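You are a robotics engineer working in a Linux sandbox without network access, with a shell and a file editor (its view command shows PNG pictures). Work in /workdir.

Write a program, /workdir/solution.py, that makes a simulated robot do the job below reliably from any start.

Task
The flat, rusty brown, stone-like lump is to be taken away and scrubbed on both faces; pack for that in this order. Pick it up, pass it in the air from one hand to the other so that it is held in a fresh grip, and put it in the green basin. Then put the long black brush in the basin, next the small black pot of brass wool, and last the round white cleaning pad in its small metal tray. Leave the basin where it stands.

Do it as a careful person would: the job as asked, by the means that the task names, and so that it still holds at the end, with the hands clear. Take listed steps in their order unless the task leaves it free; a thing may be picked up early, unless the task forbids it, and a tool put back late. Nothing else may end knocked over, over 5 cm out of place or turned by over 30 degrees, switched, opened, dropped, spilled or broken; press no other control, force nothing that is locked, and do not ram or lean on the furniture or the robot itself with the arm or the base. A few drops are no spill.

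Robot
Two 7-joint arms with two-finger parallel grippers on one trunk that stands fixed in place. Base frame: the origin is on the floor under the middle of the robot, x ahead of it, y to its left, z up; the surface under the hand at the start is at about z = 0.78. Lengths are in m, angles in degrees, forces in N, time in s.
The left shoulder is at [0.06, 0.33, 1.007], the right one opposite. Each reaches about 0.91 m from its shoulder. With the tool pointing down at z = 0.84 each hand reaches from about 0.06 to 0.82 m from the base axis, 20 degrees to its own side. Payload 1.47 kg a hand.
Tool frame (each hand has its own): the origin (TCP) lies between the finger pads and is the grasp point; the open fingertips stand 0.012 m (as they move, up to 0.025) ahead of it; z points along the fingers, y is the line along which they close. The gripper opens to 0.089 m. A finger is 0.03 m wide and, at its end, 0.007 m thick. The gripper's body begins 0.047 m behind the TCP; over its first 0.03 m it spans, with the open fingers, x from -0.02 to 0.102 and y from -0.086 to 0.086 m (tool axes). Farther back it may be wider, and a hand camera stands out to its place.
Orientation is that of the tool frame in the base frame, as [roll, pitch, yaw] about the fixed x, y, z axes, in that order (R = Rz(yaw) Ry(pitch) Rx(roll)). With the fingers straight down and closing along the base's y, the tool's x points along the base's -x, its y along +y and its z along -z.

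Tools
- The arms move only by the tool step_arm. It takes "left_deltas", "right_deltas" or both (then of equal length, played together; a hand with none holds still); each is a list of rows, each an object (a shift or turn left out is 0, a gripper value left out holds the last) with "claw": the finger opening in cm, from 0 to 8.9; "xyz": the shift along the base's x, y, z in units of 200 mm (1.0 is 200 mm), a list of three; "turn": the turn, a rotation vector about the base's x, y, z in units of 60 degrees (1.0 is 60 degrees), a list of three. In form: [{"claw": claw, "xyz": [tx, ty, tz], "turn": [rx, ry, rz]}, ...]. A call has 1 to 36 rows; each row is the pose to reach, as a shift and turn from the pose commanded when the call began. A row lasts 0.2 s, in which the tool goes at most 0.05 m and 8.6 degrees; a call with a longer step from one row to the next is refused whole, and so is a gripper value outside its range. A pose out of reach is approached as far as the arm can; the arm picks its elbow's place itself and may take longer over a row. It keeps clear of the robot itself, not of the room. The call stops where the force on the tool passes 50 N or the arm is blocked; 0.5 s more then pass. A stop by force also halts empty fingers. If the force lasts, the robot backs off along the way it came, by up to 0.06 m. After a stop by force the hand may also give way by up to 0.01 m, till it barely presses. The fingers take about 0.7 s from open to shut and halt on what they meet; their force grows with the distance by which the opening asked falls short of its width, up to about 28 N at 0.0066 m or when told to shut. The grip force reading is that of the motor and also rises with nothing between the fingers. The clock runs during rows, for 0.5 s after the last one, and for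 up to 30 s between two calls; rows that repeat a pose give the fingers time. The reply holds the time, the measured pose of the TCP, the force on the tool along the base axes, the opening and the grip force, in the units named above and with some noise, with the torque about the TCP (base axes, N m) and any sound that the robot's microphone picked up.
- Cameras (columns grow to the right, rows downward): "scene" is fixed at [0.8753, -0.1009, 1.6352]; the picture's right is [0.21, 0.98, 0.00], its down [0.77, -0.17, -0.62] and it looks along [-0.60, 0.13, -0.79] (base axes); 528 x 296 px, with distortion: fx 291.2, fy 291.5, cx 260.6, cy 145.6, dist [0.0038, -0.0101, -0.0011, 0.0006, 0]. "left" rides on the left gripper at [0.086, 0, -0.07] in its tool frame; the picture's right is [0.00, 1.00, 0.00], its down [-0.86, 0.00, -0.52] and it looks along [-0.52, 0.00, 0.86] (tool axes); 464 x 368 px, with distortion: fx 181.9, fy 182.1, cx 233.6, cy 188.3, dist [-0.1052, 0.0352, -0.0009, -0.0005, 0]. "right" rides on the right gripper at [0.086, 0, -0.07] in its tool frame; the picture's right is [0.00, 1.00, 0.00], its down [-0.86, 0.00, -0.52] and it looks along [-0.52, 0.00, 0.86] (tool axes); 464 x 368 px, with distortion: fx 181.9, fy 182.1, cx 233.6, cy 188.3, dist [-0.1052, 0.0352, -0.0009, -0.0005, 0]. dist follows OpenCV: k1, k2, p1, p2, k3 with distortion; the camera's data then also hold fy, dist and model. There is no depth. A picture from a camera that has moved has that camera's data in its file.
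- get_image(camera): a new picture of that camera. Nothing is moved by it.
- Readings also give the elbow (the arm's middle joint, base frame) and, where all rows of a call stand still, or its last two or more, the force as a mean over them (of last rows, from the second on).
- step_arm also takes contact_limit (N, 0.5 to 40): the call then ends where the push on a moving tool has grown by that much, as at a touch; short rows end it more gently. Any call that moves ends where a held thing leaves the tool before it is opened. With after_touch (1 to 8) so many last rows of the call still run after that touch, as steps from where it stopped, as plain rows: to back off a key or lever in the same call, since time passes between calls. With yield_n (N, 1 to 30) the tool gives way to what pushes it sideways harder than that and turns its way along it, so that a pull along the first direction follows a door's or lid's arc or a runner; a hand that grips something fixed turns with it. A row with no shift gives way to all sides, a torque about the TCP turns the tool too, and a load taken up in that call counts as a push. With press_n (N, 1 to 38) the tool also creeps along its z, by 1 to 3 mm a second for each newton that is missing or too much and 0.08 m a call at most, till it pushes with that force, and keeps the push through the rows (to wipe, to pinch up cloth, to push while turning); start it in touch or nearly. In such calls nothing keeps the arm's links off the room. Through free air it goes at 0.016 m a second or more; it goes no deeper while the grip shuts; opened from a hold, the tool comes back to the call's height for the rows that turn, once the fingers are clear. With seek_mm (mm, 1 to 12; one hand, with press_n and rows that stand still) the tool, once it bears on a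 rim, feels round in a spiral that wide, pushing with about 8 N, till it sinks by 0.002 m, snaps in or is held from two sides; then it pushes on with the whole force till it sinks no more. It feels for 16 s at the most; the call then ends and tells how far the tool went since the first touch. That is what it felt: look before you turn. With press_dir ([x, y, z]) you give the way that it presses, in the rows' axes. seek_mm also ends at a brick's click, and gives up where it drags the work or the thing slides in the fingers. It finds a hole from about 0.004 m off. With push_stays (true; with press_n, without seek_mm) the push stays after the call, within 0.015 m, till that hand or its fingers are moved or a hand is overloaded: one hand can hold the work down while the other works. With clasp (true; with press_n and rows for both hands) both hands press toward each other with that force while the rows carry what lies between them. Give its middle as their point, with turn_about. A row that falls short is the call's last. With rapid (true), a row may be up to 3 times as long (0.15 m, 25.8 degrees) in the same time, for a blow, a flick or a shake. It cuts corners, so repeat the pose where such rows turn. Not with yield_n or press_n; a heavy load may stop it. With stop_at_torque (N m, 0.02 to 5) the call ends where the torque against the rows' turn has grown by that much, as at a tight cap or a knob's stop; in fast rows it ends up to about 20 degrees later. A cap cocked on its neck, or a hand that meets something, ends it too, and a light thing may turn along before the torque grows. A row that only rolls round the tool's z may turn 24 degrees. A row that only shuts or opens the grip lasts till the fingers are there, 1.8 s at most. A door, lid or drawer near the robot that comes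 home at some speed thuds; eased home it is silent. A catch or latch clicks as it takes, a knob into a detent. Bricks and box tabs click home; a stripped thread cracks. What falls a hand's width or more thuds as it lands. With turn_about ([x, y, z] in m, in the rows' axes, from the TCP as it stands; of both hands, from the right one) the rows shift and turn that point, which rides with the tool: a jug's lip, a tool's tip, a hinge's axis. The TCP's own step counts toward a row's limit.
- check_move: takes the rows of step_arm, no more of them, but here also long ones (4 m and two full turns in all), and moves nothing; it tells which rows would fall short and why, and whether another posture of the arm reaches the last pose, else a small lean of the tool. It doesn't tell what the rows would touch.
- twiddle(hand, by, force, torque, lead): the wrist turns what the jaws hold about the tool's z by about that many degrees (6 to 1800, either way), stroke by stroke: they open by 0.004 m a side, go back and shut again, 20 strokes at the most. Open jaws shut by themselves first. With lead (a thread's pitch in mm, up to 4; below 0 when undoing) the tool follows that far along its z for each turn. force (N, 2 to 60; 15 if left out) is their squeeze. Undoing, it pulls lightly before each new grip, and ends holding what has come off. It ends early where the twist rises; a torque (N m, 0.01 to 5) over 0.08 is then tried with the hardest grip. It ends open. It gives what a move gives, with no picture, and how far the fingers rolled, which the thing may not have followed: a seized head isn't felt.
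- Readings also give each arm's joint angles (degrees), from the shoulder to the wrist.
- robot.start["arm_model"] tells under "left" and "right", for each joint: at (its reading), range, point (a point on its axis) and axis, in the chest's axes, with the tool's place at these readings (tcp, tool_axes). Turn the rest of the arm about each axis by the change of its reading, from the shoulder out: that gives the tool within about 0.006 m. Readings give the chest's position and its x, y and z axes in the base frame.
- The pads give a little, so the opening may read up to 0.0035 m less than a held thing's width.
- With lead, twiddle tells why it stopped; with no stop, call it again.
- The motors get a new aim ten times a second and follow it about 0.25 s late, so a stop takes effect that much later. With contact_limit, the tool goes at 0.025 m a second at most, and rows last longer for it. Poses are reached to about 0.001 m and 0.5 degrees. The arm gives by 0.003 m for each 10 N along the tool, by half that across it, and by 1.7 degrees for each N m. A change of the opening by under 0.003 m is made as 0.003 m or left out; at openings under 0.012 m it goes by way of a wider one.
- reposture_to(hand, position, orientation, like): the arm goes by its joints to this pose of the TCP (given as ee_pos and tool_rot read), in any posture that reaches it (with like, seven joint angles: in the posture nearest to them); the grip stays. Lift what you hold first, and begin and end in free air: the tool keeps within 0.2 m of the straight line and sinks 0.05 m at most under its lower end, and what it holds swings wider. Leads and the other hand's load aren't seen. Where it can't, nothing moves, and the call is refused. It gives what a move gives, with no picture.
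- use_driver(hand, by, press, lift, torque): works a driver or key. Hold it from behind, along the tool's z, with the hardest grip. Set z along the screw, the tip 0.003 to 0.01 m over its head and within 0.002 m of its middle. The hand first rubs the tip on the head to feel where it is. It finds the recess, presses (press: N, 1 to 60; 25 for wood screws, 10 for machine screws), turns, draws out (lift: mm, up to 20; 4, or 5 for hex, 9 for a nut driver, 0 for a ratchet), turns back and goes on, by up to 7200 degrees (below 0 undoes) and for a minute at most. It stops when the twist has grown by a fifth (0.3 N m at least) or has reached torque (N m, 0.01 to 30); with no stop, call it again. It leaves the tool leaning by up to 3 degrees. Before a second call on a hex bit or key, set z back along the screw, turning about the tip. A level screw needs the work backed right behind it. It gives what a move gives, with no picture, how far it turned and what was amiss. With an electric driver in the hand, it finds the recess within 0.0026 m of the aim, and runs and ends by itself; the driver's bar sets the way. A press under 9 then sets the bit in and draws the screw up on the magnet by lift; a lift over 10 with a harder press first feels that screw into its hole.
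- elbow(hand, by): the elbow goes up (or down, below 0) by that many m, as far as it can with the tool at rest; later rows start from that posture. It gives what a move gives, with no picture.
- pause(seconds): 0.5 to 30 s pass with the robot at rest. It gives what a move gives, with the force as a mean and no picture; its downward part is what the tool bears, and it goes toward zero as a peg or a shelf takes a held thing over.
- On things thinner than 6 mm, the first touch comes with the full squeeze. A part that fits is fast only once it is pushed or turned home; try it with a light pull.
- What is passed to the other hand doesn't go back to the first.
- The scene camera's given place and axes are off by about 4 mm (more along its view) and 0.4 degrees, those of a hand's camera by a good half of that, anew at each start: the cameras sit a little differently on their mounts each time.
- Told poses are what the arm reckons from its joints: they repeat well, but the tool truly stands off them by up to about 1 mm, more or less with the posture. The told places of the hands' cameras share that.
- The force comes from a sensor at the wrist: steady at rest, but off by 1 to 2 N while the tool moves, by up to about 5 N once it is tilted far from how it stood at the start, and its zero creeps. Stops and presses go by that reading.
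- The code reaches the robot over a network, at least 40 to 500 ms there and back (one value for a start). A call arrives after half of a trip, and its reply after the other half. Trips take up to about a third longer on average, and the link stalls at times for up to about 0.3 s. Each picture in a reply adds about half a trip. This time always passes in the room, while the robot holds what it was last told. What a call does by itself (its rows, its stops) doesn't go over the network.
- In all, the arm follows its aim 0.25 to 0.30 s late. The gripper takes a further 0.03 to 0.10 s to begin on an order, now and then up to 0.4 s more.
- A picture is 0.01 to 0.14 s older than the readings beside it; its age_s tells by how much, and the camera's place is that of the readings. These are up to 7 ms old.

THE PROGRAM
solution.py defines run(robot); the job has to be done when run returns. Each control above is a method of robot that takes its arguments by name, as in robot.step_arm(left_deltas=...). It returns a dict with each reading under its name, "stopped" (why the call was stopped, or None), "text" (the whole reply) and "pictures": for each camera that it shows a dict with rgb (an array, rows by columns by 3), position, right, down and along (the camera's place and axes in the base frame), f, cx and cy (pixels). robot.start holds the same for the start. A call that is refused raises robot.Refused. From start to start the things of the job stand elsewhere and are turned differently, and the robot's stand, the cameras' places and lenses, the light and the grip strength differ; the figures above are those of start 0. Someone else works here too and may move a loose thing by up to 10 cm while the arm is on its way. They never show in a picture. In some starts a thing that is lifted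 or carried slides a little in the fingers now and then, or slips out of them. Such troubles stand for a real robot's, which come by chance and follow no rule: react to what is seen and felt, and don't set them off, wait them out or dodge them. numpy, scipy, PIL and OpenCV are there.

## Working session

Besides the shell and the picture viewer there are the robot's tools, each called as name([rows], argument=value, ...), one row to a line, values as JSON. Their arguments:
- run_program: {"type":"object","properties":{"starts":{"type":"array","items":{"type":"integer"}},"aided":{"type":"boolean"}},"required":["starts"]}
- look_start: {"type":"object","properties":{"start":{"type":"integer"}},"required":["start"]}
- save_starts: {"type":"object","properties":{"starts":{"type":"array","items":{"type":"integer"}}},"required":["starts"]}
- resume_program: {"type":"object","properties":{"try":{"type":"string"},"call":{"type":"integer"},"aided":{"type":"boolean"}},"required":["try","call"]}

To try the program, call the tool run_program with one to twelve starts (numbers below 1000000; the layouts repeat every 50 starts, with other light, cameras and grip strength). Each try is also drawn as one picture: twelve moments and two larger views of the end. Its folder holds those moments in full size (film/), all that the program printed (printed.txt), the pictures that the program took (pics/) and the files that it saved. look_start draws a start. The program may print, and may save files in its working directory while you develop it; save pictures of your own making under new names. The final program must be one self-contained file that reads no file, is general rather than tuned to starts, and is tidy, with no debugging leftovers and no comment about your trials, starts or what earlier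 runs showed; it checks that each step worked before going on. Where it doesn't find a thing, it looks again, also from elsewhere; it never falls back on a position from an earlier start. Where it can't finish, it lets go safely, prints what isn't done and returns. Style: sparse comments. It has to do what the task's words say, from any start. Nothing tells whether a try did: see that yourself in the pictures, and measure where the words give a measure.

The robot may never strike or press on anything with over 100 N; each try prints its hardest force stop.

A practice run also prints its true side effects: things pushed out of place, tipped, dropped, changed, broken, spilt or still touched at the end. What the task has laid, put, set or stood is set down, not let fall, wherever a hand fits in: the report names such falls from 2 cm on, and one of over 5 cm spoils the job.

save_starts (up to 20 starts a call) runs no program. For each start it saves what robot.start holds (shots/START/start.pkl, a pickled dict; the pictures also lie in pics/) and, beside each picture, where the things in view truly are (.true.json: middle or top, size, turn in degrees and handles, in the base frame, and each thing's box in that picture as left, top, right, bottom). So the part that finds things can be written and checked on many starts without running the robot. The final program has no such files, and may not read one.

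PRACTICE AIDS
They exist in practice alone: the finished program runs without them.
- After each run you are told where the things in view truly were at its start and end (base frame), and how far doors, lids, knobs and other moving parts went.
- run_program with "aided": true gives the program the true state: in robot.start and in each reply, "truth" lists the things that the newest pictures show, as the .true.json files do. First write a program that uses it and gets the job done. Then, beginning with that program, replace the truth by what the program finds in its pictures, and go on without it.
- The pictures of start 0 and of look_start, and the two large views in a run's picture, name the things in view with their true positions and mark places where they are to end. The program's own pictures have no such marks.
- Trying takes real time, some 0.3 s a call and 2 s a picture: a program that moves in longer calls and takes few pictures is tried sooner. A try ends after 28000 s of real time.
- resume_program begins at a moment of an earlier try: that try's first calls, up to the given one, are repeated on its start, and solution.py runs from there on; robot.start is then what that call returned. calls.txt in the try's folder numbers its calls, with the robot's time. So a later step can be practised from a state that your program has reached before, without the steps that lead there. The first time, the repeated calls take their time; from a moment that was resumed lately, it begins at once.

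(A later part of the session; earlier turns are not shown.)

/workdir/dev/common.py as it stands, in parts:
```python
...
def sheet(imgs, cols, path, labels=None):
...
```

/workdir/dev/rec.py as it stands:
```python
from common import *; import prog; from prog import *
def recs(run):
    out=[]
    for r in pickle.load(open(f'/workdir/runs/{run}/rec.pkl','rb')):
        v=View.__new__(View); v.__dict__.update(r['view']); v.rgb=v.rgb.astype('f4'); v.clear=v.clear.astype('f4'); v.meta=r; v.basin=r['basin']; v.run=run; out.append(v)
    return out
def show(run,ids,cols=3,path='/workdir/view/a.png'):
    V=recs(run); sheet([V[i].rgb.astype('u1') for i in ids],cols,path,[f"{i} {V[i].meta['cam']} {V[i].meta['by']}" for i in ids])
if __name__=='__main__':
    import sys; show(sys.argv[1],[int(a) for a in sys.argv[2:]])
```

run_program(starts=[201,207], aided=true)

```text
start 201: the program ran to its end; ended at 716 s after 256 calls; force stops 0; side effects: black cable was pushed out of place; flux brush was dropped, not set down; flux brush was let fall 15 cm into its place; picture: runs/023_start201/film.png
truly, at the start (base frame, m): rusty scrap iron lump middle [0.38, -0.234, 0.792], turned -173.0 degrees; basin top [0.34, 0.13, 0.784], turned 90.0 degrees; flux brush middle [0.62, -0.015, 0.789], turned 94.0 degrees; brass wool tip cleaner middle [0.54, 0.13, 0.795], turned 90.0 degrees; alcohol pad middle [0.649, 0.125, 0.787], turned -25.0 degrees; basin middle [0.34, 0.13, 0.833], turned 90.0 degrees; insulating tape middle [0.5, -0.165, 0.789], turned 90.0 degrees; lid middle [0.52, -0.07, 0.798], turned 90.0 degrees; rosin tin middle [0.52, -0.07, 0.79], turned 90.0 degrees; tube neck board middle [0.535, -0.281, 0.789], turned 90.0 degrees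; solder reel middle [0.566, 0.027, 0.794], turned 70.0 degrees; soldering iron middle [0.573, 0.23, 0.825], turned -180.0 degrees; soldering station middle [0.544, 0.38, 0.83], turned 90.0 degrees; soldering iron stand middle [0.58, 0.23, 0.807], turned 90.0 degrees; thick cable offcut middle [0.678, -0.142, 0.784]
truly, at the end (base frame, m): rusty scrap iron lump middle [0.38, -0.234, 0.792], turned -173.0 degrees; basin top [0.34, 0.13, 0.784], turned 90.0 degrees; flux brush middle [0.391, -0.291, 0.786], turned 155.0 degrees; brass wool tip cleaner middle [0.54, 0.13, 0.795], turned 90.0 degrees; alcohol pad middle [0.649, 0.125, 0.787], turned -25.0 degrees; thick cable offcut middle [0.327, -0.121, 0.784]; tube neck board middle [0.535, -0.281, 0.789], turned 90.0 degrees; insulating tape middle [0.509, -0.156, 0.789], turned 96.0 degrees; lid middle [0.52, -0.07, 0.798], turned 90.0 degrees; cross screwdriver middle [0.23, -0.45, 0.795], turned 90.0 degrees; rosin tin middle [0.52, -0.07, 0.79], turned 90.0 degrees; anode cap middle [0.545, -0.445, 0.787], turned 90.0 degrees; small circuit board middle [0.687, -0.213, 0.79], turned 111.0 degrees; screen wire middle [0.697, -0.31, 0.81]; neck board wire middle [0.697, -0.36, 0.834]; neck board wire middle [0.698, -0.356, 0.832]
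truly, parts that move: temperature dial turns from 0 (shut) to 270 (open) degrees: 0 at the start, 0 to 0 on the way, 0 at the end; soldering station switch turns from -12 (shut) to 12 (open) degrees: -12 at the start, -12 to -12 on the way, -12 at the end; lighter lever slides from 0 (shut) to 3 (open) mm: -0 at the start, -0 to -0 on the way, -0 at the end; bench power supply switch turns from -12 (shut) to 12 (open) degrees: -12 at the start, -12 to -12 on the way, -12 at the end
All four things are in the basin.
cpu 74 s pics 70 calls 256

start 207: the program ran to its end; ended at 446 s after 172 calls; force stops 0; side effects: black cable was pushed out of place; flux brush was dropped, not set down; flux brush was let fall 17 cm into its place; picture: runs/023_start207/film.png
truly, at the start (base frame, m): rusty scrap iron lump middle [0.287, -0.108, 0.792], turned -60.0 degrees; basin top [0.34, 0.18, 0.784], turned 90.0 degrees; flux brush middle [0.62, 0.035, 0.789], turned 94.0 degrees; brass wool tip cleaner middle [0.54, 0.18, 0.795], turned 90.0 degrees; alcohol pad middle [0.649, 0.163, 0.787], turned 93.0 degrees; basin middle [0.34, 0.18, 0.833], turned 90.0 degrees; lid middle [0.52, -0.02, 0.798], turned 90.0 degrees; insulating tape middle [0.5, -0.115, 0.789], turned 90.0 degrees; rosin tin middle [0.52, -0.02, 0.79], turned 90.0 degrees; solder reel middle [0.566, 0.078, 0.794], turned 70.0 degrees; tube neck board middle [0.535, -0.231, 0.789], turned 90.0 degrees; soldering iron middle [0.573, 0.28, 0.825], turned -180.0 degrees
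truly, at the end (base frame, m): rusty scrap iron lump middle [0.287, -0.108, 0.792], turned -60.0 degrees; basin top [0.34, 0.18, 0.784], turned 90.0 degrees; flux brush middle [0.364, 0.17, 0.79], turned -134.0 degrees; brass wool tip cleaner middle [0.54, 0.18, 0.795], turned 90.0 degrees; alcohol pad middle [0.649, 0.163, 0.787], turned 93.0 degrees; thick cable offcut middle [0.319, -0.183, 0.784]; insulating tape middle [0.5, -0.115, 0.789], turned 90.0 degrees; tube neck board middle [0.535, -0.231, 0.789], turned 90.0 degrees; lid middle [0.52, -0.02, 0.798], turned 90.0 degrees; rosin tin middle [0.52, -0.02, 0.79], turned 90.0 degrees; cross screwdriver middle [0.23, -0.4, 0.795], turned 90.0 degrees; soldering station middle [0.544, 0.43, 0.83], turned 90.0 degrees; anode cap middle [0.545, -0.395, 0.787], turned 90.0 degrees; soldering station plug middle [0.52, 0.703, 0.88], turned 0.0 degrees; solder reel middle [0.566, 0.078, 0.794], turned 70.0 degrees; soldering station cord middle [0.514, 0.61, 0.794]
truly, parts that move: temperature dial turns from 0 (shut) to 270 (open) degrees: 0 at the start, 0 to 0 on the way, 0 at the end; soldering station switch turns from -12 (shut) to 12 (open) degrees: -12 at the start, -12 to -12 on the way, -12 at the end; lighter lever slides from 0 (shut) to 3 (open) mm: -0 at the start, -0 to -0 on the way, -0 at the end
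All four things are in the basin.
cpu 41 s pics 41 calls 172
```

```bash
cd /workdir; cat > dev/fl.sh <<'E'
#!/bin/bash
for d in /workdir/runs/$1*; do echo == $d; grep -E "^PICK|find|squeeze|review|Stopped|Error|File|stopped in|grip|MOVED|SLID" $d/log.txt | grep -v "neck board" | sed -E 's/ q \[[^]]*\]//; s/\.0([], ])/\1/g; s/ err \[[^]]*\] [0-9.]+//; s/find black brush//' | cut -c1-120 | head -${2:-50}; done
E
chmod +x dev/fl.sh; dev/fl.sh 023
```

```text
== /workdir/runs/023_start201
PICK black brush
   pic 2 score 1.00 [0.622, -0.015] ang 94 roll 0 ERR [2.1, -0.1] yaw 0.2 tilt 0
  grip ('left', [0.619, 0.021, 0.805], [0, -0, -86], 'cost 0.78')
   pic 3 score 1.00 [0.62, -0.016] ang 94 roll 0 ERR [0.5, -1.2] yaw -0.2 tilt 0
  grip ('left', [0.618, 0.02, 0.805], [0, -0, -86], 'cost 0.45')
   pic 4 score 0.95 [0.621, -0.016] ang 94 roll 0 ERR [0.9, -1.3] yaw 0 tilt 0
  squeeze left 0.0119 28.1 [0, -0.2, 0.1] True
  review: swing 10 middle [44, 0, 16] ('TRUE', [35, 0, 16], 1)
  MOVED call 24 insulating tape [0.5, -0.165, 0.789] -> [0.509, -0.156, 0.789] d 0.013 yaw 90 -> 96 tilt 0
PICK black brush
   pic 6 score 1.00 [0.478, -0.268] ang 99 roll 90 ERR [-7.2, 1.7] yaw -0.1 tilt 90
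   pic 6 score 0.64 [0.478, -0.271] ang 279 roll -90 ERR [-6.8, -0.6] yaw -179.7 tilt 90
  grip ('right', [0.475, -0.251, 0.805], [0, -0, -81], 'cost 2.04')
   pic 7 score 1.00 [0.48, -0.271] ang 99 roll 90 ERR [-5.3, -0.7] yaw -0 tilt 90
   pic 7 score 0.70 [0.642, -0.144] ang 12 roll 0 ERR [156.8, 125.8] yaw -86.6 tilt 90
   pic 7 score 0.53 [0.48, -0.274] ang 279 roll -90 ERR [-4.8, -3.9] yaw -179.8 tilt 90
  grip ('right', [0.477, -0.253, 0.805], [0, -0, -81], 'cost 2.10')
   pic 8 score 0.81 [0.48, -0.271] ang 99 roll 90 ERR [-5.5, -1] yaw -0 tilt 90
   pic 8 score 0.54 [0.48, -0.275] ang 279 roll -90 ERR [-4.8, -4.7] yaw -179.8 tilt 90
  squeeze right 0.0059 27.5 [0, -0.1, 0.4] True
PICK black brush
   pic 9 none [0.328, -0.221, 0.805]
   pic 10 none [0.328, -0.221, 0.805]
   pic 11 none [0.328, -0.221, 0.805]
   pic 12 score 0.61 [0.586, 0.255] ang 181 roll 180 ERR [258, 476] yaw 45.8 tilt 97
  grip ('left', [0.55, 0.254, 0.805], [0, 0, 1], 'cost 1.34')
   pic 13 none [0.328, -0.221, 0.805]
   pic 14 none [0.328, -0.221, 0.805]
   pic 15 score 0.52 [0.729, -0.14] ang 356 roll -90 ERR [400.9, 81] yaw -138.5 tilt 97
  grip ('right', [0.687, -0.137, 0.805], [0, -0, -4], 'cost 1.58')
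  MOVED call 65 insulation offcut [0.81, -0.14, 0.783] -> [0.734, -0.276, 0.781] d 0.156 yaw 68 -> 53 tilt 15
   pic 16 none [0.328, -0.221, 0.805]
   pic 17 none [0.328, -0.221, 0.805]
   pic 18 none [0.328, -0.221, 0.805]
   pic 19 score 0.45 [0.853, 0.002] ang 32 roll 90 ERR [525.5, 222.5] yaw -102.7 tilt 97
   pic 19 score 0.44 [0.611, -0.145] ang 193 roll 90 ERR [282.7, 76] yaw 58.3 tilt 97
  grip ('right', [0.815, -0.023, 0.81], [25, 16, 32], 'cost 2.84')
  MOVED call 73 insulation offcut [0.734, -0.276, 0.781] -> [0.804, -0.157, 0.782] d 0.138 yaw 53 -> 135 tilt 15
   pic 20 none [0.328, -0.221, 0.805]
  grip ('right', [0.593, -0.149, 0.805], [0, 0, 13], 'cost 1.46')
  MOVED call 75 insulation offcut [0.804, -0.157, 0.782] -> [0.734, -0.276, 0.781] d 0.138 yaw 135 -> 53 tilt 15
   pic 21 none [0.328, -0.221, 0.805]
   pic 22 score 0.37 [0.599, -0.148] ang 192 roll 90 ERR [270.8, 72.7] yaw 56.9 tilt 97
  grip ('right', [0.581, -0.152, 0.805], [0, 0, 12], 'cost 1.46')
   pic 23 none [0.328, -0.221, 0.805]
   pic 24 score 0.63 [0.587, 0.257] ang 0 roll 0 ERR [259, 477.7] yaw -135 tilt 97
   pic 24 score 0.38 [0.855, 0.004] ang 33 roll 90 ERR [527.3, 224.8] yaw -102 tilt 97
  grip ('left', [0.623, 0.257, 0.805], [0, 0, 0], 'cost 2.20')
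   pic 25 none [0.328, -0.221, 0.805]
  grip ('right', [0.817, -0.021, 0.81], [25, 16, 33], 'cost 2.81')
== /workdir/runs/023_start207
PICK black brush
   pic 2 score 1.00 [0.622, 0.035] ang 94 roll 0 ERR [2.1, -0.1] yaw -0.2 tilt 0
  grip ('left', [0.62, 0.071, 0.805], [0, -0, -86], 'cost 0.69')
   pic 3 score 0.88 [0.62, 0.035] ang 96 roll 0 ERR [0.1, -0.2] yaw 1.9 tilt 0
  grip ('left', [0.616, 0.071, 0.805], [0, -0, -84], 'cost 0.70')
   pic 4 score 0.89 [0.622, 0.034] ang 95 roll 0 ERR [1.5, -1.2] yaw 0.9 tilt 0
  squeeze left 0.012 28 [-0.3, 0.7, 2.7] True
  review: swing 0 middle [36, 0, 17] ('TRUE', [34, 0, 17], 0)
PICK black brush
   pic 6 score 1.00 [0.379, -0.155] ang 107 roll -90 ERR [3.7, 3.4] yaw -0.4 tilt 90
  grip ('left', [0.374, -0.137, 0.805], [0, -0, -73], 'cost 1.22')
   pic 7 score 1.00 [0.382, -0.155] ang 106 roll -90 ERR [7.1, 2.8] yaw -0.5 tilt 90
   pic 7 score 1.00 [0.382, -0.156] ang 106 roll -90 ERR [7.5, 1.9] yaw -0.7 tilt 90
  grip ('left', [0.377, -0.138, 0.805], [0, -0, -74], 'cost 1.22')
   pic 8 score 1.00 [0.383, -0.156] ang 106 roll 90 ERR [8, 2.4] yaw -0.6 tilt 90
   pic 8 score 0.95 [0.383, -0.156] ang 107 roll -90 ERR [7.9, 2.3] yaw -0.2 tilt 90
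  squeeze left 0.006 27.3 [-0.3, 0, 0.2] True
PICK black brush
   pic 9 score 1.00 [0.369, -0.167] ang 79 roll -90 ERR [7.3, 0.4] yaw -0.5 tilt 90
   pic 9 score 1.00 [0.369, -0.167] ang 79 roll -90 ERR [7.2, -0.2] yaw -0.9 tilt 90
  grip ('left', [0.373, -0.149, 0.805], [-0, -0, -101], 'cost 1.25')
   pic 10 score 0.98 [0.37, -0.169] ang 79 roll -90 ERR [7.8, -1.7] yaw -0.6 tilt 90
   pic 10 score 0.93 [0.369, -0.171] ang 259 roll -90 ERR [7.4, -3.6] yaw 179.4 tilt 90
  grip ('left', [0.373, -0.151, 0.805], [-0, -0, -101], 'cost 1.25')
   pic 11 score 0.84 [0.37, -0.17] ang 79 roll 90 ERR [7.7, -2.9] yaw -0.7 tilt 90
   pic 11 score 0.82 [0.369, -0.172] ang 259 roll -90 ERR [7.4, -4.5] yaw 179.3 tilt 90
  squeeze left 0.006 26.6 [-0.5, 0, 0] True
  review: swing 20 middle [22, 0, 17] ('TRUE', [18, 6, 19], 90)
PICK black brush
   pic 13 score 0.94 [0.38, -0.138] ang 121 roll -90 ERR [3.2, 4.4] yaw 0.4 tilt 90
  grip ('left', [0.371, -0.122, 0.805], [0, -0, -59], 'cost 1.20')
   pic 14 score 1.00 [0.383, -0.139] ang 121 roll -90 ERR [6.3, 3.1] yaw 0.4 tilt 90
   pic 14 score 0.97 [0.385, -0.141] ang 301 roll -90 ERR [7.7, 0.7] yaw -179.9 tilt 90
  grip ('left', [0.374, -0.124, 0.805], [0, -0, -59], 'cost 1.20')
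   pic 15 score 1.00 [0.384, -0.138] ang 121 roll 90 ERR [6.9, 3.7] yaw 0.3 tilt 90
   pic 15 score 0.60 [0.386, -0.142] ang 302 roll -90 ERR [8.8, 0.2] yaw -179.1 tilt 90
  squeeze left 0.006 27.7 [0, -0.1, -0.1] True
PICK black brush
   pic 16 score 0.70 [0.306, -0.217] ang 130 roll 180 ERR [-1.7, 2.7] yaw 0.2 tilt 174
  grip ('left', [0.283, -0.19, 0.805], [0, -0, -50], 'cost 0.02')
   pic 17 score 0.80 [0.305, -0.222] ang 130 roll -90 ERR [-2.9, -2.2] yaw -0.2 tilt 174
   pic 17 score 0.70 [0.306, -0.218] ang 130 roll 180 ERR [-1.5, 1.5] yaw -0.4 tilt 174
  grip ('left', [0.294, -0.208, 0.805], [0, -0, -50], 'cost 1.22')
   pic 18 score 0.85 [0.306, -0.223] ang 130 roll -90 ERR [-2.2, -3.1] yaw -0.1 tilt 174
   pic 18 score 0.73 [0.305, -0.213] ang 310 roll -90 ERR [-3, 6.5] yaw 179.8 tilt 174
  squeeze left 0.012 28.1 [0.1, -0.3, 0] True
  review: swing -20 middle [22, 0, 17] ('TRUE', [16, 0, 23], 174)
PICK black brush
   pic 20 score 0.71 [0.359, 0.173] ang 226 roll -90 ERR [-5, 2.8] yaw -0.3 tilt 90
  grip ('left', [0.346, 0.16, 0.809], [0, 0, 46], 'cost 1.28')
```

```bash
cd /workdir; dev/fl.sh 023_start207 200 | tail -n +50 | head -50; cd dev; python - <<'E'
from rec import *
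a=recs('023_start201'); b=recs('023_start207')
ims=[a[5],a[9],b[12],b[17],b[19],b[21]]
sheet([v.rgb.astype('u1') for v in ims],3,'/workdir/view/a.png',[f'{v.run} {v.id}' for v in ims])
E
```

```text
   pic 20 score 0.71 [0.359, 0.173] ang 226 roll -90 ERR [-5, 2.8] yaw -0.3 tilt 90
  grip ('left', [0.346, 0.16, 0.809], [0, 0, 46], 'cost 1.28')
   pic 21 none [0.364, 0.17, 0.79]
   pic 22 none [0.364, 0.17, 0.79]
   pic 23 score 0.96 [0.361, 0.172] ang 226 roll 0 ERR [-2.7, 2] yaw 0.1 tilt 90
  grip ('left', [0.336, 0.146, 0.809], [0, 0, 46], 'cost 0.08')
   pic 24 none [0.364, 0.17, 0.79]
   pic 25 none [0.364, 0.17, 0.79]
   pic 26 none [0.364, 0.17, 0.79]
   pic 27 none [0.364, 0.17, 0.79]
   pic 28 score 1.00 [0.359, 0.175] ang 226 roll -90 ERR [-5.4, 5.3] yaw 0.3 tilt 90
   pic 28 score 0.98 [0.361, 0.177] ang 46 roll 90 ERR [-3.4, 7.4] yaw 179.5 tilt 90
  grip ('left', [0.346, 0.162, 0.809], [0, 0, 46], 'cost 1.28')
   pic 29 none [0.364, 0.17, 0.79]
  grip ('left', [0.348, 0.165, 0.809], [0, 0, 46], 'cost 1.38')
   pic 30 none [0.364, 0.17, 0.79]
   pic 31 none [0.364, 0.17, 0.79]
   pic 32 score 0.48 [0.601, -0.097] ang 195 roll 90 ERR [237, -267.3] yaw -31.3 tilt 90
   pic 32 score 0.44 [0.726, -0.085] ang 357 roll 90 ERR [362.3, -254.6] yaw 131 tilt 90
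   pic 32 score 0.35 [0.852, 0.051] ang 32 roll 90 ERR [488.5, -118.7] yaw 165.8 tilt 90
  grip ('left', [0.584, -0.102, 0.805], [0, 0, 15], 'cost 1.26')
   pic 33 none [0.364, 0.17, 0.79]
  grip ('right', [0.684, -0.082, 0.805], [0, -0, -3], 'cost 1.38')
   pic 34 none [0.364, 0.17, 0.79]
  grip ('right', [0.814, 0.027, 0.81], [26, 16, 32], 'cost 2.86')
  MOVED call 146 insulation offcut [0.734, -0.226, 0.781] -> [0.804, -0.106, 0.782] d 0.139 yaw 53 -> 135 tilt 15
  MOVED call 147 insulation offcut [0.804, -0.106, 0.782] -> [0.81, -0.09, 0.783] d 0.017 yaw 135 -> 68 tilt 45
   pic 35 none [0.364, 0.17, 0.79]
   pic 36 score 0.97 [0.361, 0.172] ang 226 roll 0 ERR [-2.8, 2.5] yaw 0 tilt 90
  grip ('left', [0.336, 0.147, 0.809], [0, 0, 46], 'cost 0.08')
   pic 37 none [0.364, 0.17, 0.79]
   pic 38 score 0.34 [0.712, -0.087] ang 356 roll 0 ERR [347.9, -256.6] yaw 130.2 tilt 90
   pic 38 score 0.34 [0.854, 0.054] ang 33 roll 90 ERR [490.4, -116.1] yaw 166.6 tilt 90
  grip ('right', [0.682, -0.085, 0.805], [0, -0, -4], 'cost 1.31')
  MOVED call 157 insulation offcut [0.81, -0.09, 0.783] -> [0.734, -0.226, 0.781] d 0.156 yaw 68 -> 53 tilt 15
   pic 39 score 0.67 [0.734, -0.089] ang 356 roll -90 ERR [369.9, -259.1] yaw 130.1 tilt 90
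  grip ('right', [0.692, -0.086, 0.805], [0, -0, -4], 'cost 1.49')
   pic 40 score 0.61 [0.729, -0.089] ang 356 roll -90 ERR [365, -258.8] yaw 130 tilt 90
  squeeze right 0.0085 27.7 [-0.4, 0.7, 0.5] True
  MOVED call 166 thick cable offcut [0.678, -0.089, 0.785] -> [0.678, -0.086, 0.82] d 0.035 yaw None -> None tilt None
  MOVED call 167 thick cable offcut [0.678, -0.086, 0.82] -> [0.642, -0.1, 1.009] d 0.193 yaw None -> None tilt None
  SLID call 167 t 432-435 right black brush [-341, -232, 56] -> [-305, -250, 244] tilt 90 -> 90 z 0.79 w 0.0085 
  MOVED call 168 thick cable offcut [0.642, -0.1, 1.009] -> [0.32, -0.177, 0.955] d 0.335 yaw None -> None tilt None
  SLID call 168 t 435-439 right black brush [-305, -250, 244] -> [-79, -342, 191] tilt 90 -> 90 z 0.79 w 0.008 
  MOVED call 169 thick cable offcut [0.32, -0.177, 0.955] -> [0.32, -0.176, 0.938] d 0.017 yaw None -> None tilt None
  SLID call 169 t 439-441 right black brush [-79, -342, 191] -> [-78, -341, 173] tilt 90 -> 90 z 0.79 w 0.008 
  MOVED call 170 thick cable offcut [0.32, -0.176, 0.938] -> [0.319, -0.183, 0.784] d 0.154 yaw None -> None tilt None
```

View /workdir/view/a.png

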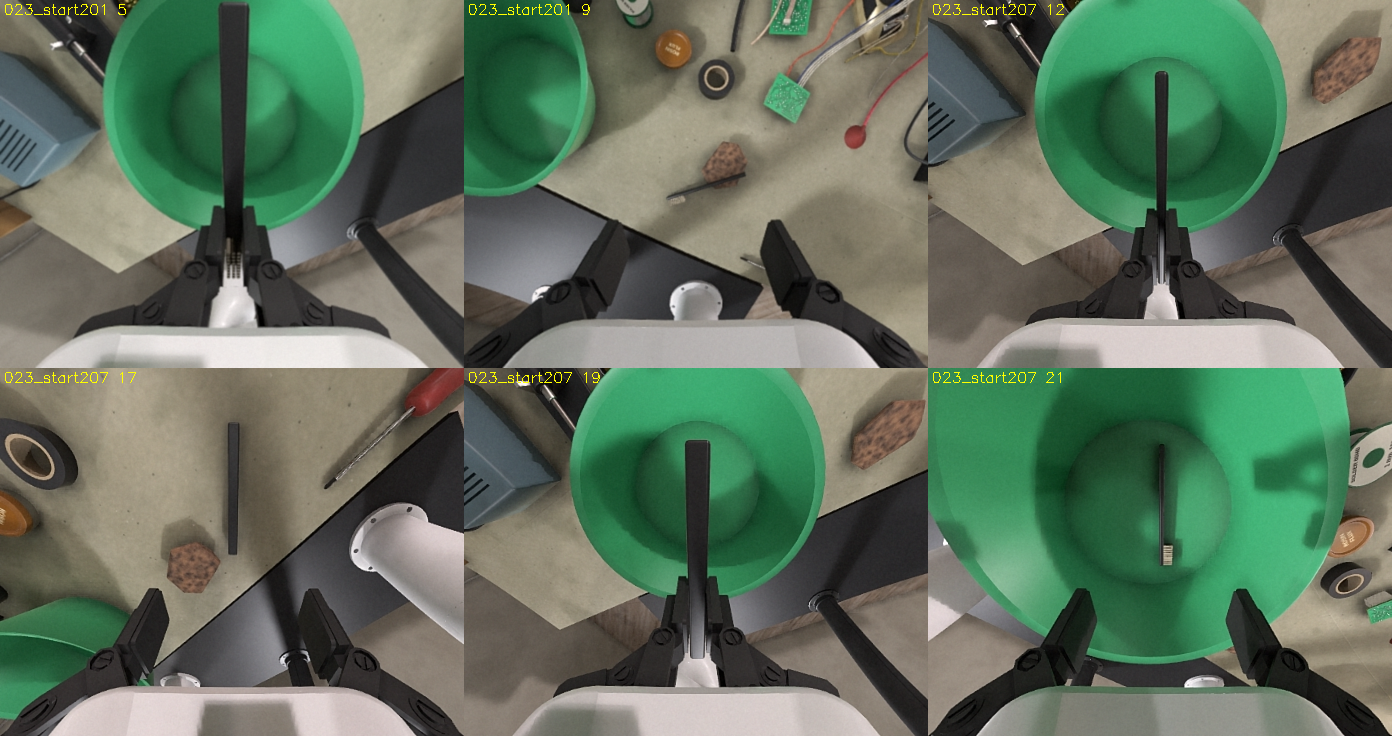

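```bash
cd /workdir/dev && wc -l p*.py && cat p1_core.py
```

```text
   315 p1_core.py
   412 p2_vision.py
   217 p3_motion.py
   470 p4_job.py
  1414 prog.py
  2828 total
"""Pack the lump (passed from hand to hand), the brush, the wool pot and the pad into the basin."""
from copy import copy
from dataclasses import dataclass, replace

import cv2
import numpy as np
from scipy import ndimage, optimize
from scipy.spatial.transform import Rotation

TABLE, BENCH_EDGE = 0.78, 0.17
FLOOR = TABLE + 0.004
WALL = FLOOR + np.array([0, 0.012, 0.026, 0.097]), np.array([0.107, 0.115, 0.123, 0.143])
RIM_RADIUS, RIM_TOP = 0.158, TABLE + 0.107
SAFE_HEIGHT = TABLE + 0.155
OPEN, RELEASE = 0.089, 0.008
PASSING = -90.0
CAMERA = np.array([0.086, 0.0, -0.07])
UP = np.array([0.0, 0.0, 1.0])


# ---------------------------------------------------------------- geometry

def heading(degrees):
    a = np.radians(degrees)
    return np.array([np.cos(a), np.sin(a)])


def bearing(vector):
    return np.degrees(np.arctan2(vector[1], vector[0]))


def wrap(degrees):
    return (degrees + 180) % 360 - 180


def spin(degrees):
    c, s = heading(degrees)
    return np.array([[c, -s], [s, c]])


def about(axis, degrees):
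    x, y, z = axis
    cross = np.array([[0, -z, y], [z, 0, -x], [-y, x, 0]])
    c, s = heading(degrees)
    return np.eye(3) + s * cross + (1 - c) * cross @ cross


def at_height(xy, z):
    xy = np.asarray(xy, float)
    return np.concatenate([xy, np.full(xy.shape[:-1] + (1,), z)], axis=-1)


def make_pose(point, yaw=0.0, lean=(0.0, 0.0)):
    """A pose is x, y, z, the way that the fingers lean from straight down (degrees along x and y), and a yaw."""
    return np.array([*point, *lean, yaw], float)


def axes_of(pose):
    c, s = heading(pose[5])
    upright = np.array([[c, s, 0], [s, -c, 0], [0, 0, -1]])
    tilt = np.hypot(pose[3], pose[4])
    return about([pose[4] / tilt, -pose[3] / tilt, 0], tilt) @ upright if tilt > 1e-9 else upright


def pose_of(point, axes, near_yaw=0.0):
    lean = heading(bearing(axes[:, 2])) * np.degrees(np.arccos(np.clip(-axes[2, 2], -1, 1)))
    untilted = axes_of(make_pose(point, 0, lean)) @ np.diag([1, -1, -1])
    yaw = bearing(untilted.T @ axes[:, 0])
    return make_pose(point, near_yaw + wrap(yaw - near_yaw), lean)


def shifted(pose, by):
    return np.r_[pose[:3] + by, pose[3:]]


def raised(pose, z):
    return np.r_[pose[:2], z, pose[3:]]


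def backed(pose, distance):
    return shifted(pose, -distance * axes_of(pose)[:, 2])


def tip_reach(opening):
    """How far the fingertips stand ahead of the TCP; the fingers swing on links."""
    swing = 0.795 * opening / OPEN - 0.155
    return 0.012 + 0.0547 * (np.sqrt(1 - swing ** 2) - 0.768)


def box(xs, ys, zs):
    return np.stack(np.meshgrid(xs, ys, zs, indexing="ij"), -1).reshape(-1, 3)


def circle(radius, count=24):
    return radius * heading(np.arange(count) * 360 / count).T


def prism(outline, bottom, top):
    return np.vstack([at_height(outline, bottom), at_height(outline, top)])


def both_sides(points):
    return np.vstack([points, points * [1, -1, 1]])


def finger_points(opening):
    half, tip = opening / 2, tip_reach(opening)
    across = np.linspace(-0.015, 0.015, 7)
    return both_sides(np.vstack([box(across, half + np.array([0, 0.004, 0.008]), [tip]),
                                 box(across[::2], half + np.array([0.006, 0.014]), [tip - 0.012, tip - 0.035])]))


def body_points(opening):
    half, tip = opening / 2, tip_reach(opening)
    return np.vstack([
        both_sides(np.vstack([box([-0.01, 0.01], [half + 0.03], [tip - 0.058]),
                              box([-0.01, 0.01], [0.056 + 0.7 * half], [-0.04 - 0.6 * half])])),
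        box([-0.022, 0.022], np.linspace(-0.054, 0.054, 5), [-0.047]),
        box([-0.03, 0.03], np.linspace(-0.054, 0.054, 5), [-0.09]),
        box([-0.037, 0.037], np.linspace(-0.048, 0.048, 5), [-0.14]),
        box([-0.042, -0.058], [-0.02, 0, 0.02], [-0.08, -0.095, -0.11, -0.124]),
        box([0.072, 0.087, 0.104], [-0.016, 0.016], [-0.066, -0.085, -0.1]),
        *[at_height(circle(radius, 12), -back) for back, radius in ((0.17, 0.044), (0.21, 0.046), (0.25, 0.05))]])


def gripper_points(opening):
    return np.vstack([finger_points(opening), body_points(opening)])


def placed(points, pose):
    return points @ axes_of(pose).T + pose[:3]


def in_tool(points, pose):
    return (points - pose[:3]) @ axes_of(pose)


def rim_of(basin):
    return at_height(basin + circle(RIM_RADIUS), RIM_TOP)


def level_at(xy, basin):
    return FLOOR if basin is not None and np.linalg.norm(xy - basin) < WALL[1][2] else TABLE


def basin_gap(points, basin, inside):
    """How far each point keeps from the basin, for a hand that comes down inside or outside of it."""
    r = np.linalg.norm(points[..., :2] - basin, axis=-1)
    sideways = 0.9 * (np.interp(points[..., 2], *WALL) - r) if inside else r - RIM_RADIUS
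    return np.maximum(sideways, points[..., 2] - RIM_TOP)


# ---------------------------------------------------------------- pictures

class View:
    """A picture with its camera. Colours are kept as log brightness, redness and blueness against the bench's."""

    def __init__(self, picture, offset=(0, 0, 0), tint=None, hidden=(), basin=None):
        self.position = np.asarray(picture["position"]) + offset
        self.axes = np.array([picture["right"], picture["down"], picture["along"]], float)
        self.focal = np.array([picture["f"], picture.get("fy", picture["f"])])
        self.centre = np.array([picture["cx"], picture["cy"]])
        self.lens = np.asarray(picture.get("dist", np.zeros(5)), float)
        self.rgb = np.asarray(picture["rgb"], np.float32)
        self.clear = np.ones(self.rgb.shape[:2], np.float32)
        for part in hidden:
            self.clear[self.cover(part)] = 0
        self.tint = self.bench_tint() if tint is None else tint
        self.basin, self.in_basin = basin, np.zeros(self.clear.shape, bool)
        if basin is not None:
            self.in_basin = self.cover(np.vstack([rim_of(basin), at_height(basin + circle(WALL[1][0]), TABLE)]))

    def without(self, bodies):
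        """This view, with what these convex bodies cover left out."""
        view = copy(self)
        for body in bodies:
            view.clear = view.clear * ~self.cover(body)
        return view

    def toward(self, xy):
        """This view, with what the basin hides left out unless the place is in it."""
        return self.without([rim_of(self.basin)] if self.basin is not None and self.level(xy) == TABLE else [])

    def level(self, xy):
        return level_at(xy, self.basin)

    def project(self, points):
        local = (np.asarray(points) - self.position) @ self.axes.T
        depth = np.maximum(local[..., 2], 1e-3)
        x, y = local[..., 0] / depth, local[..., 1] / depth
        k1, k2, p1, p2, k3 = self.lens
        r2 = np.minimum(x * x + y * y, 4)
        gain = 1 + r2 * (k1 + r2 * (k2 + r2 * k3))
        bent = np.stack([x * gain + 2 * p1 * x * y + p2 * (r2 + 2 * x * x),
                         y * gain + p1 * (r2 + 2 * y * y) + 2 * p2 * x * y], -1)
        return np.clip(bent * self.focal + self.centre, -3000, 3000)

    def sample(self, image, points):
        pixels = self.project(points).astype(np.float32)
        shape = pixels.shape[:-1]
        pixels = pixels.reshape(shape[0], -1, 2)
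        values = cv2.remap(image, pixels, None, cv2.INTER_LINEAR)
        return values.reshape(shape + image.shape[2:])

    def tones(self, rgb):
        red, green, blue = np.moveaxis(np.log(rgb + 12), -1, 0)
        return green, red - green - self.tint[0], blue - green - self.tint[1]

    def smooth_tones(self):
        return self.tones(cv2.GaussianBlur(self.rgb, (0, 0), 0.8))

    def colours(self, points):
        """Brightness, redness, blueness, and whether the point is in sight."""
        return *self.tones(self.sample(self.rgb, points)), self.sample(self.clear, points) > 0.99

    def visible_colours(self, points):
        *tones, seen = self.colours(points)
        return [np.ma.array(tone, mask=~seen) for tone in tones]

    def cover(self, points):
        """The pixels that a convex body covers."""
        hull = cv2.convexHull(self.project(points).round().astype(np.int32))
        return cv2.fillConvexPoly(np.zeros(self.rgb.shape[:2], np.uint8), hull, 1) > 0

    def bench_tint(self):
        self.tint = np.zeros(2)
        bright, red, blue, seen = self.colours(at_height(Grid([0.55, 0.0], 0.4, 0.005).xy, TABLE))
        pairs = np.stack([red, blue], -1)[seen & (bright > 4.3) & (bright < 5.45)]
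        tint = np.array([0.0, -0.16])
        for radius in (0.2, 0.12, 0.08, 0.05, 0.05):
            close = pairs[np.linalg.norm(pairs - tint, axis=1) < radius]
            if len(close) > 50:
                tint = np.median(close, axis=0)
        return tint


class Grid:
    """A square of cells on a level plane; rows run along x, columns along y."""

    def __init__(self, centre, half, cell):
        self.cell = cell
        steps = np.arange(-round(half / cell), round(half / cell) + 1) * cell
        self.xy = np.asarray(centre)[:2] + np.stack(np.meshgrid(steps, steps, indexing="ij"), -1)

    def radii(self, reach):
        return np.linalg.norm(Grid([0, 0], reach, self.cell).xy, axis=-1)

    def mean(self, image, outer, inner=-1.0):
        """Mean of the image over a disc or ring round each cell."""
        r = self.radii(outer + self.cell)
        kernel = np.clip(np.minimum(outer - r, r - inner) / self.cell + 0.5, 0, 1).astype(np.float32)
        return cv2.filter2D(image.astype(np.float32), -1, kernel / kernel.sum())

    def read(self, image, xy):
        index = np.moveaxis((np.asarray(xy) - self.xy[0, 0]) / self.cell, -1, 0)
        return ndimage.map_coordinates(image, index, order=1, mode="nearest")

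    def peaks(self, score, apart, least, most=5):
        score, found = score.copy(), []
        while len(found) < most and score.max() > least:
            index = np.unravel_index(score.argmax(), score.shape)
            found.append((float(score[index]), index))
            score[np.linalg.norm(self.xy - self.xy[index], axis=-1) < apart] = least
        return found


def ramp(value, zero, one):
    return np.clip((value - zero) / (one - zero), 0, 1)


def finger_hulls(pose, opening, margin):
    half, tip, side = opening / 2, tip_reach(opening), 0.015 + margin
    finger = box([-side, side], [half - margin, half + 0.008 + margin], [tip + margin])
    finger = np.vstack([finger, box([-side, side], [half - margin, half + 0.014 + margin], [tip - 0.04])])
    return [placed(part, pose) for part in (finger, finger * [1, -1, 1])]


def arm_hulls(pose):
    """Bodies that enclose the gripper and the wrist."""
    return [placed(gripper_points(OPEN) * 1.1, pose), placed(prism(circle(0.08), -0.4, -0.2), pose)]


def own_hand(pose, opening):
    """The parts of the gripper that cover its own camera's picture."""
    half, tip = opening / 2, tip_reach(opening)
    link = np.vstack([box([-0.019, 0.019], [half + 0.002, half + 0.022], [tip - 0.032]),
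                      box([-0.019, 0.019], [0.0, 0.06 + 0.7 * half], [-0.05, -0.07])])
    palm = box([-0.03, 0.03], np.linspace(-0.06, 0.06, 5), [-0.044, -0.08])
    return finger_hulls(pose, opening, 0.002) + [placed(part, pose) for part in (link, link * [1, -1, 1], palm)]


class Mount:
    """Learns where a hand's camera truly sits, in the tool frame, from the edges of the empty fingers."""

    OFFSETS = box(*[np.linspace(-0.0064, 0.0064, 17)] * 3)
    BLUR_BIAS = np.array([0.00085, 0.0, -0.0006])

    def __init__(self):
        self.fit = -200 * np.sum(self.OFFSETS ** 2, axis=1)

    def learn(self, view, pose, opening):
        inner, tip, side = opening / 2 + 0.0008, tip_reach(opening), 0.015
        along, across = tip - np.linspace(0.004, 0.032, 10), np.linspace(-0.011, 0.011, 10)
        edges = [(box(across, [inner], [tip]), [0, -1, 0]), (box([-side], [inner], along), [0, -1, 0]),
                 (box([side], inner + np.linspace(0.001, 0.004, 5), [tip]), [0, 0, 1])]
        points = both_sides(np.vstack([edge for edge, _ in edges])) - self.OFFSETS[:, None]
        outward = both_sides(np.vstack([np.tile(way, (len(edge), 1)) for edge, way in edges])) * 0.0008
        grey = cv2.GaussianBlur(view.rgb.mean(axis=2), (0, 0), 0.7)
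        far_in, near_in, near_out, far_out = (view.sample(grey, placed(points + k * outward, pose))
                                              for k in (-4, -1, 1, 4))
        self.fit += np.mean((near_out - near_in) / (np.abs(far_out - far_in) + 30), axis=1)

    def offset(self):
        weights = np.exp((self.fit - self.fit.max()) / (0.03 * np.ptp(self.fit)))
        return weights @ self.OFFSETS / weights.sum() - self.BLUR_BIAS
```

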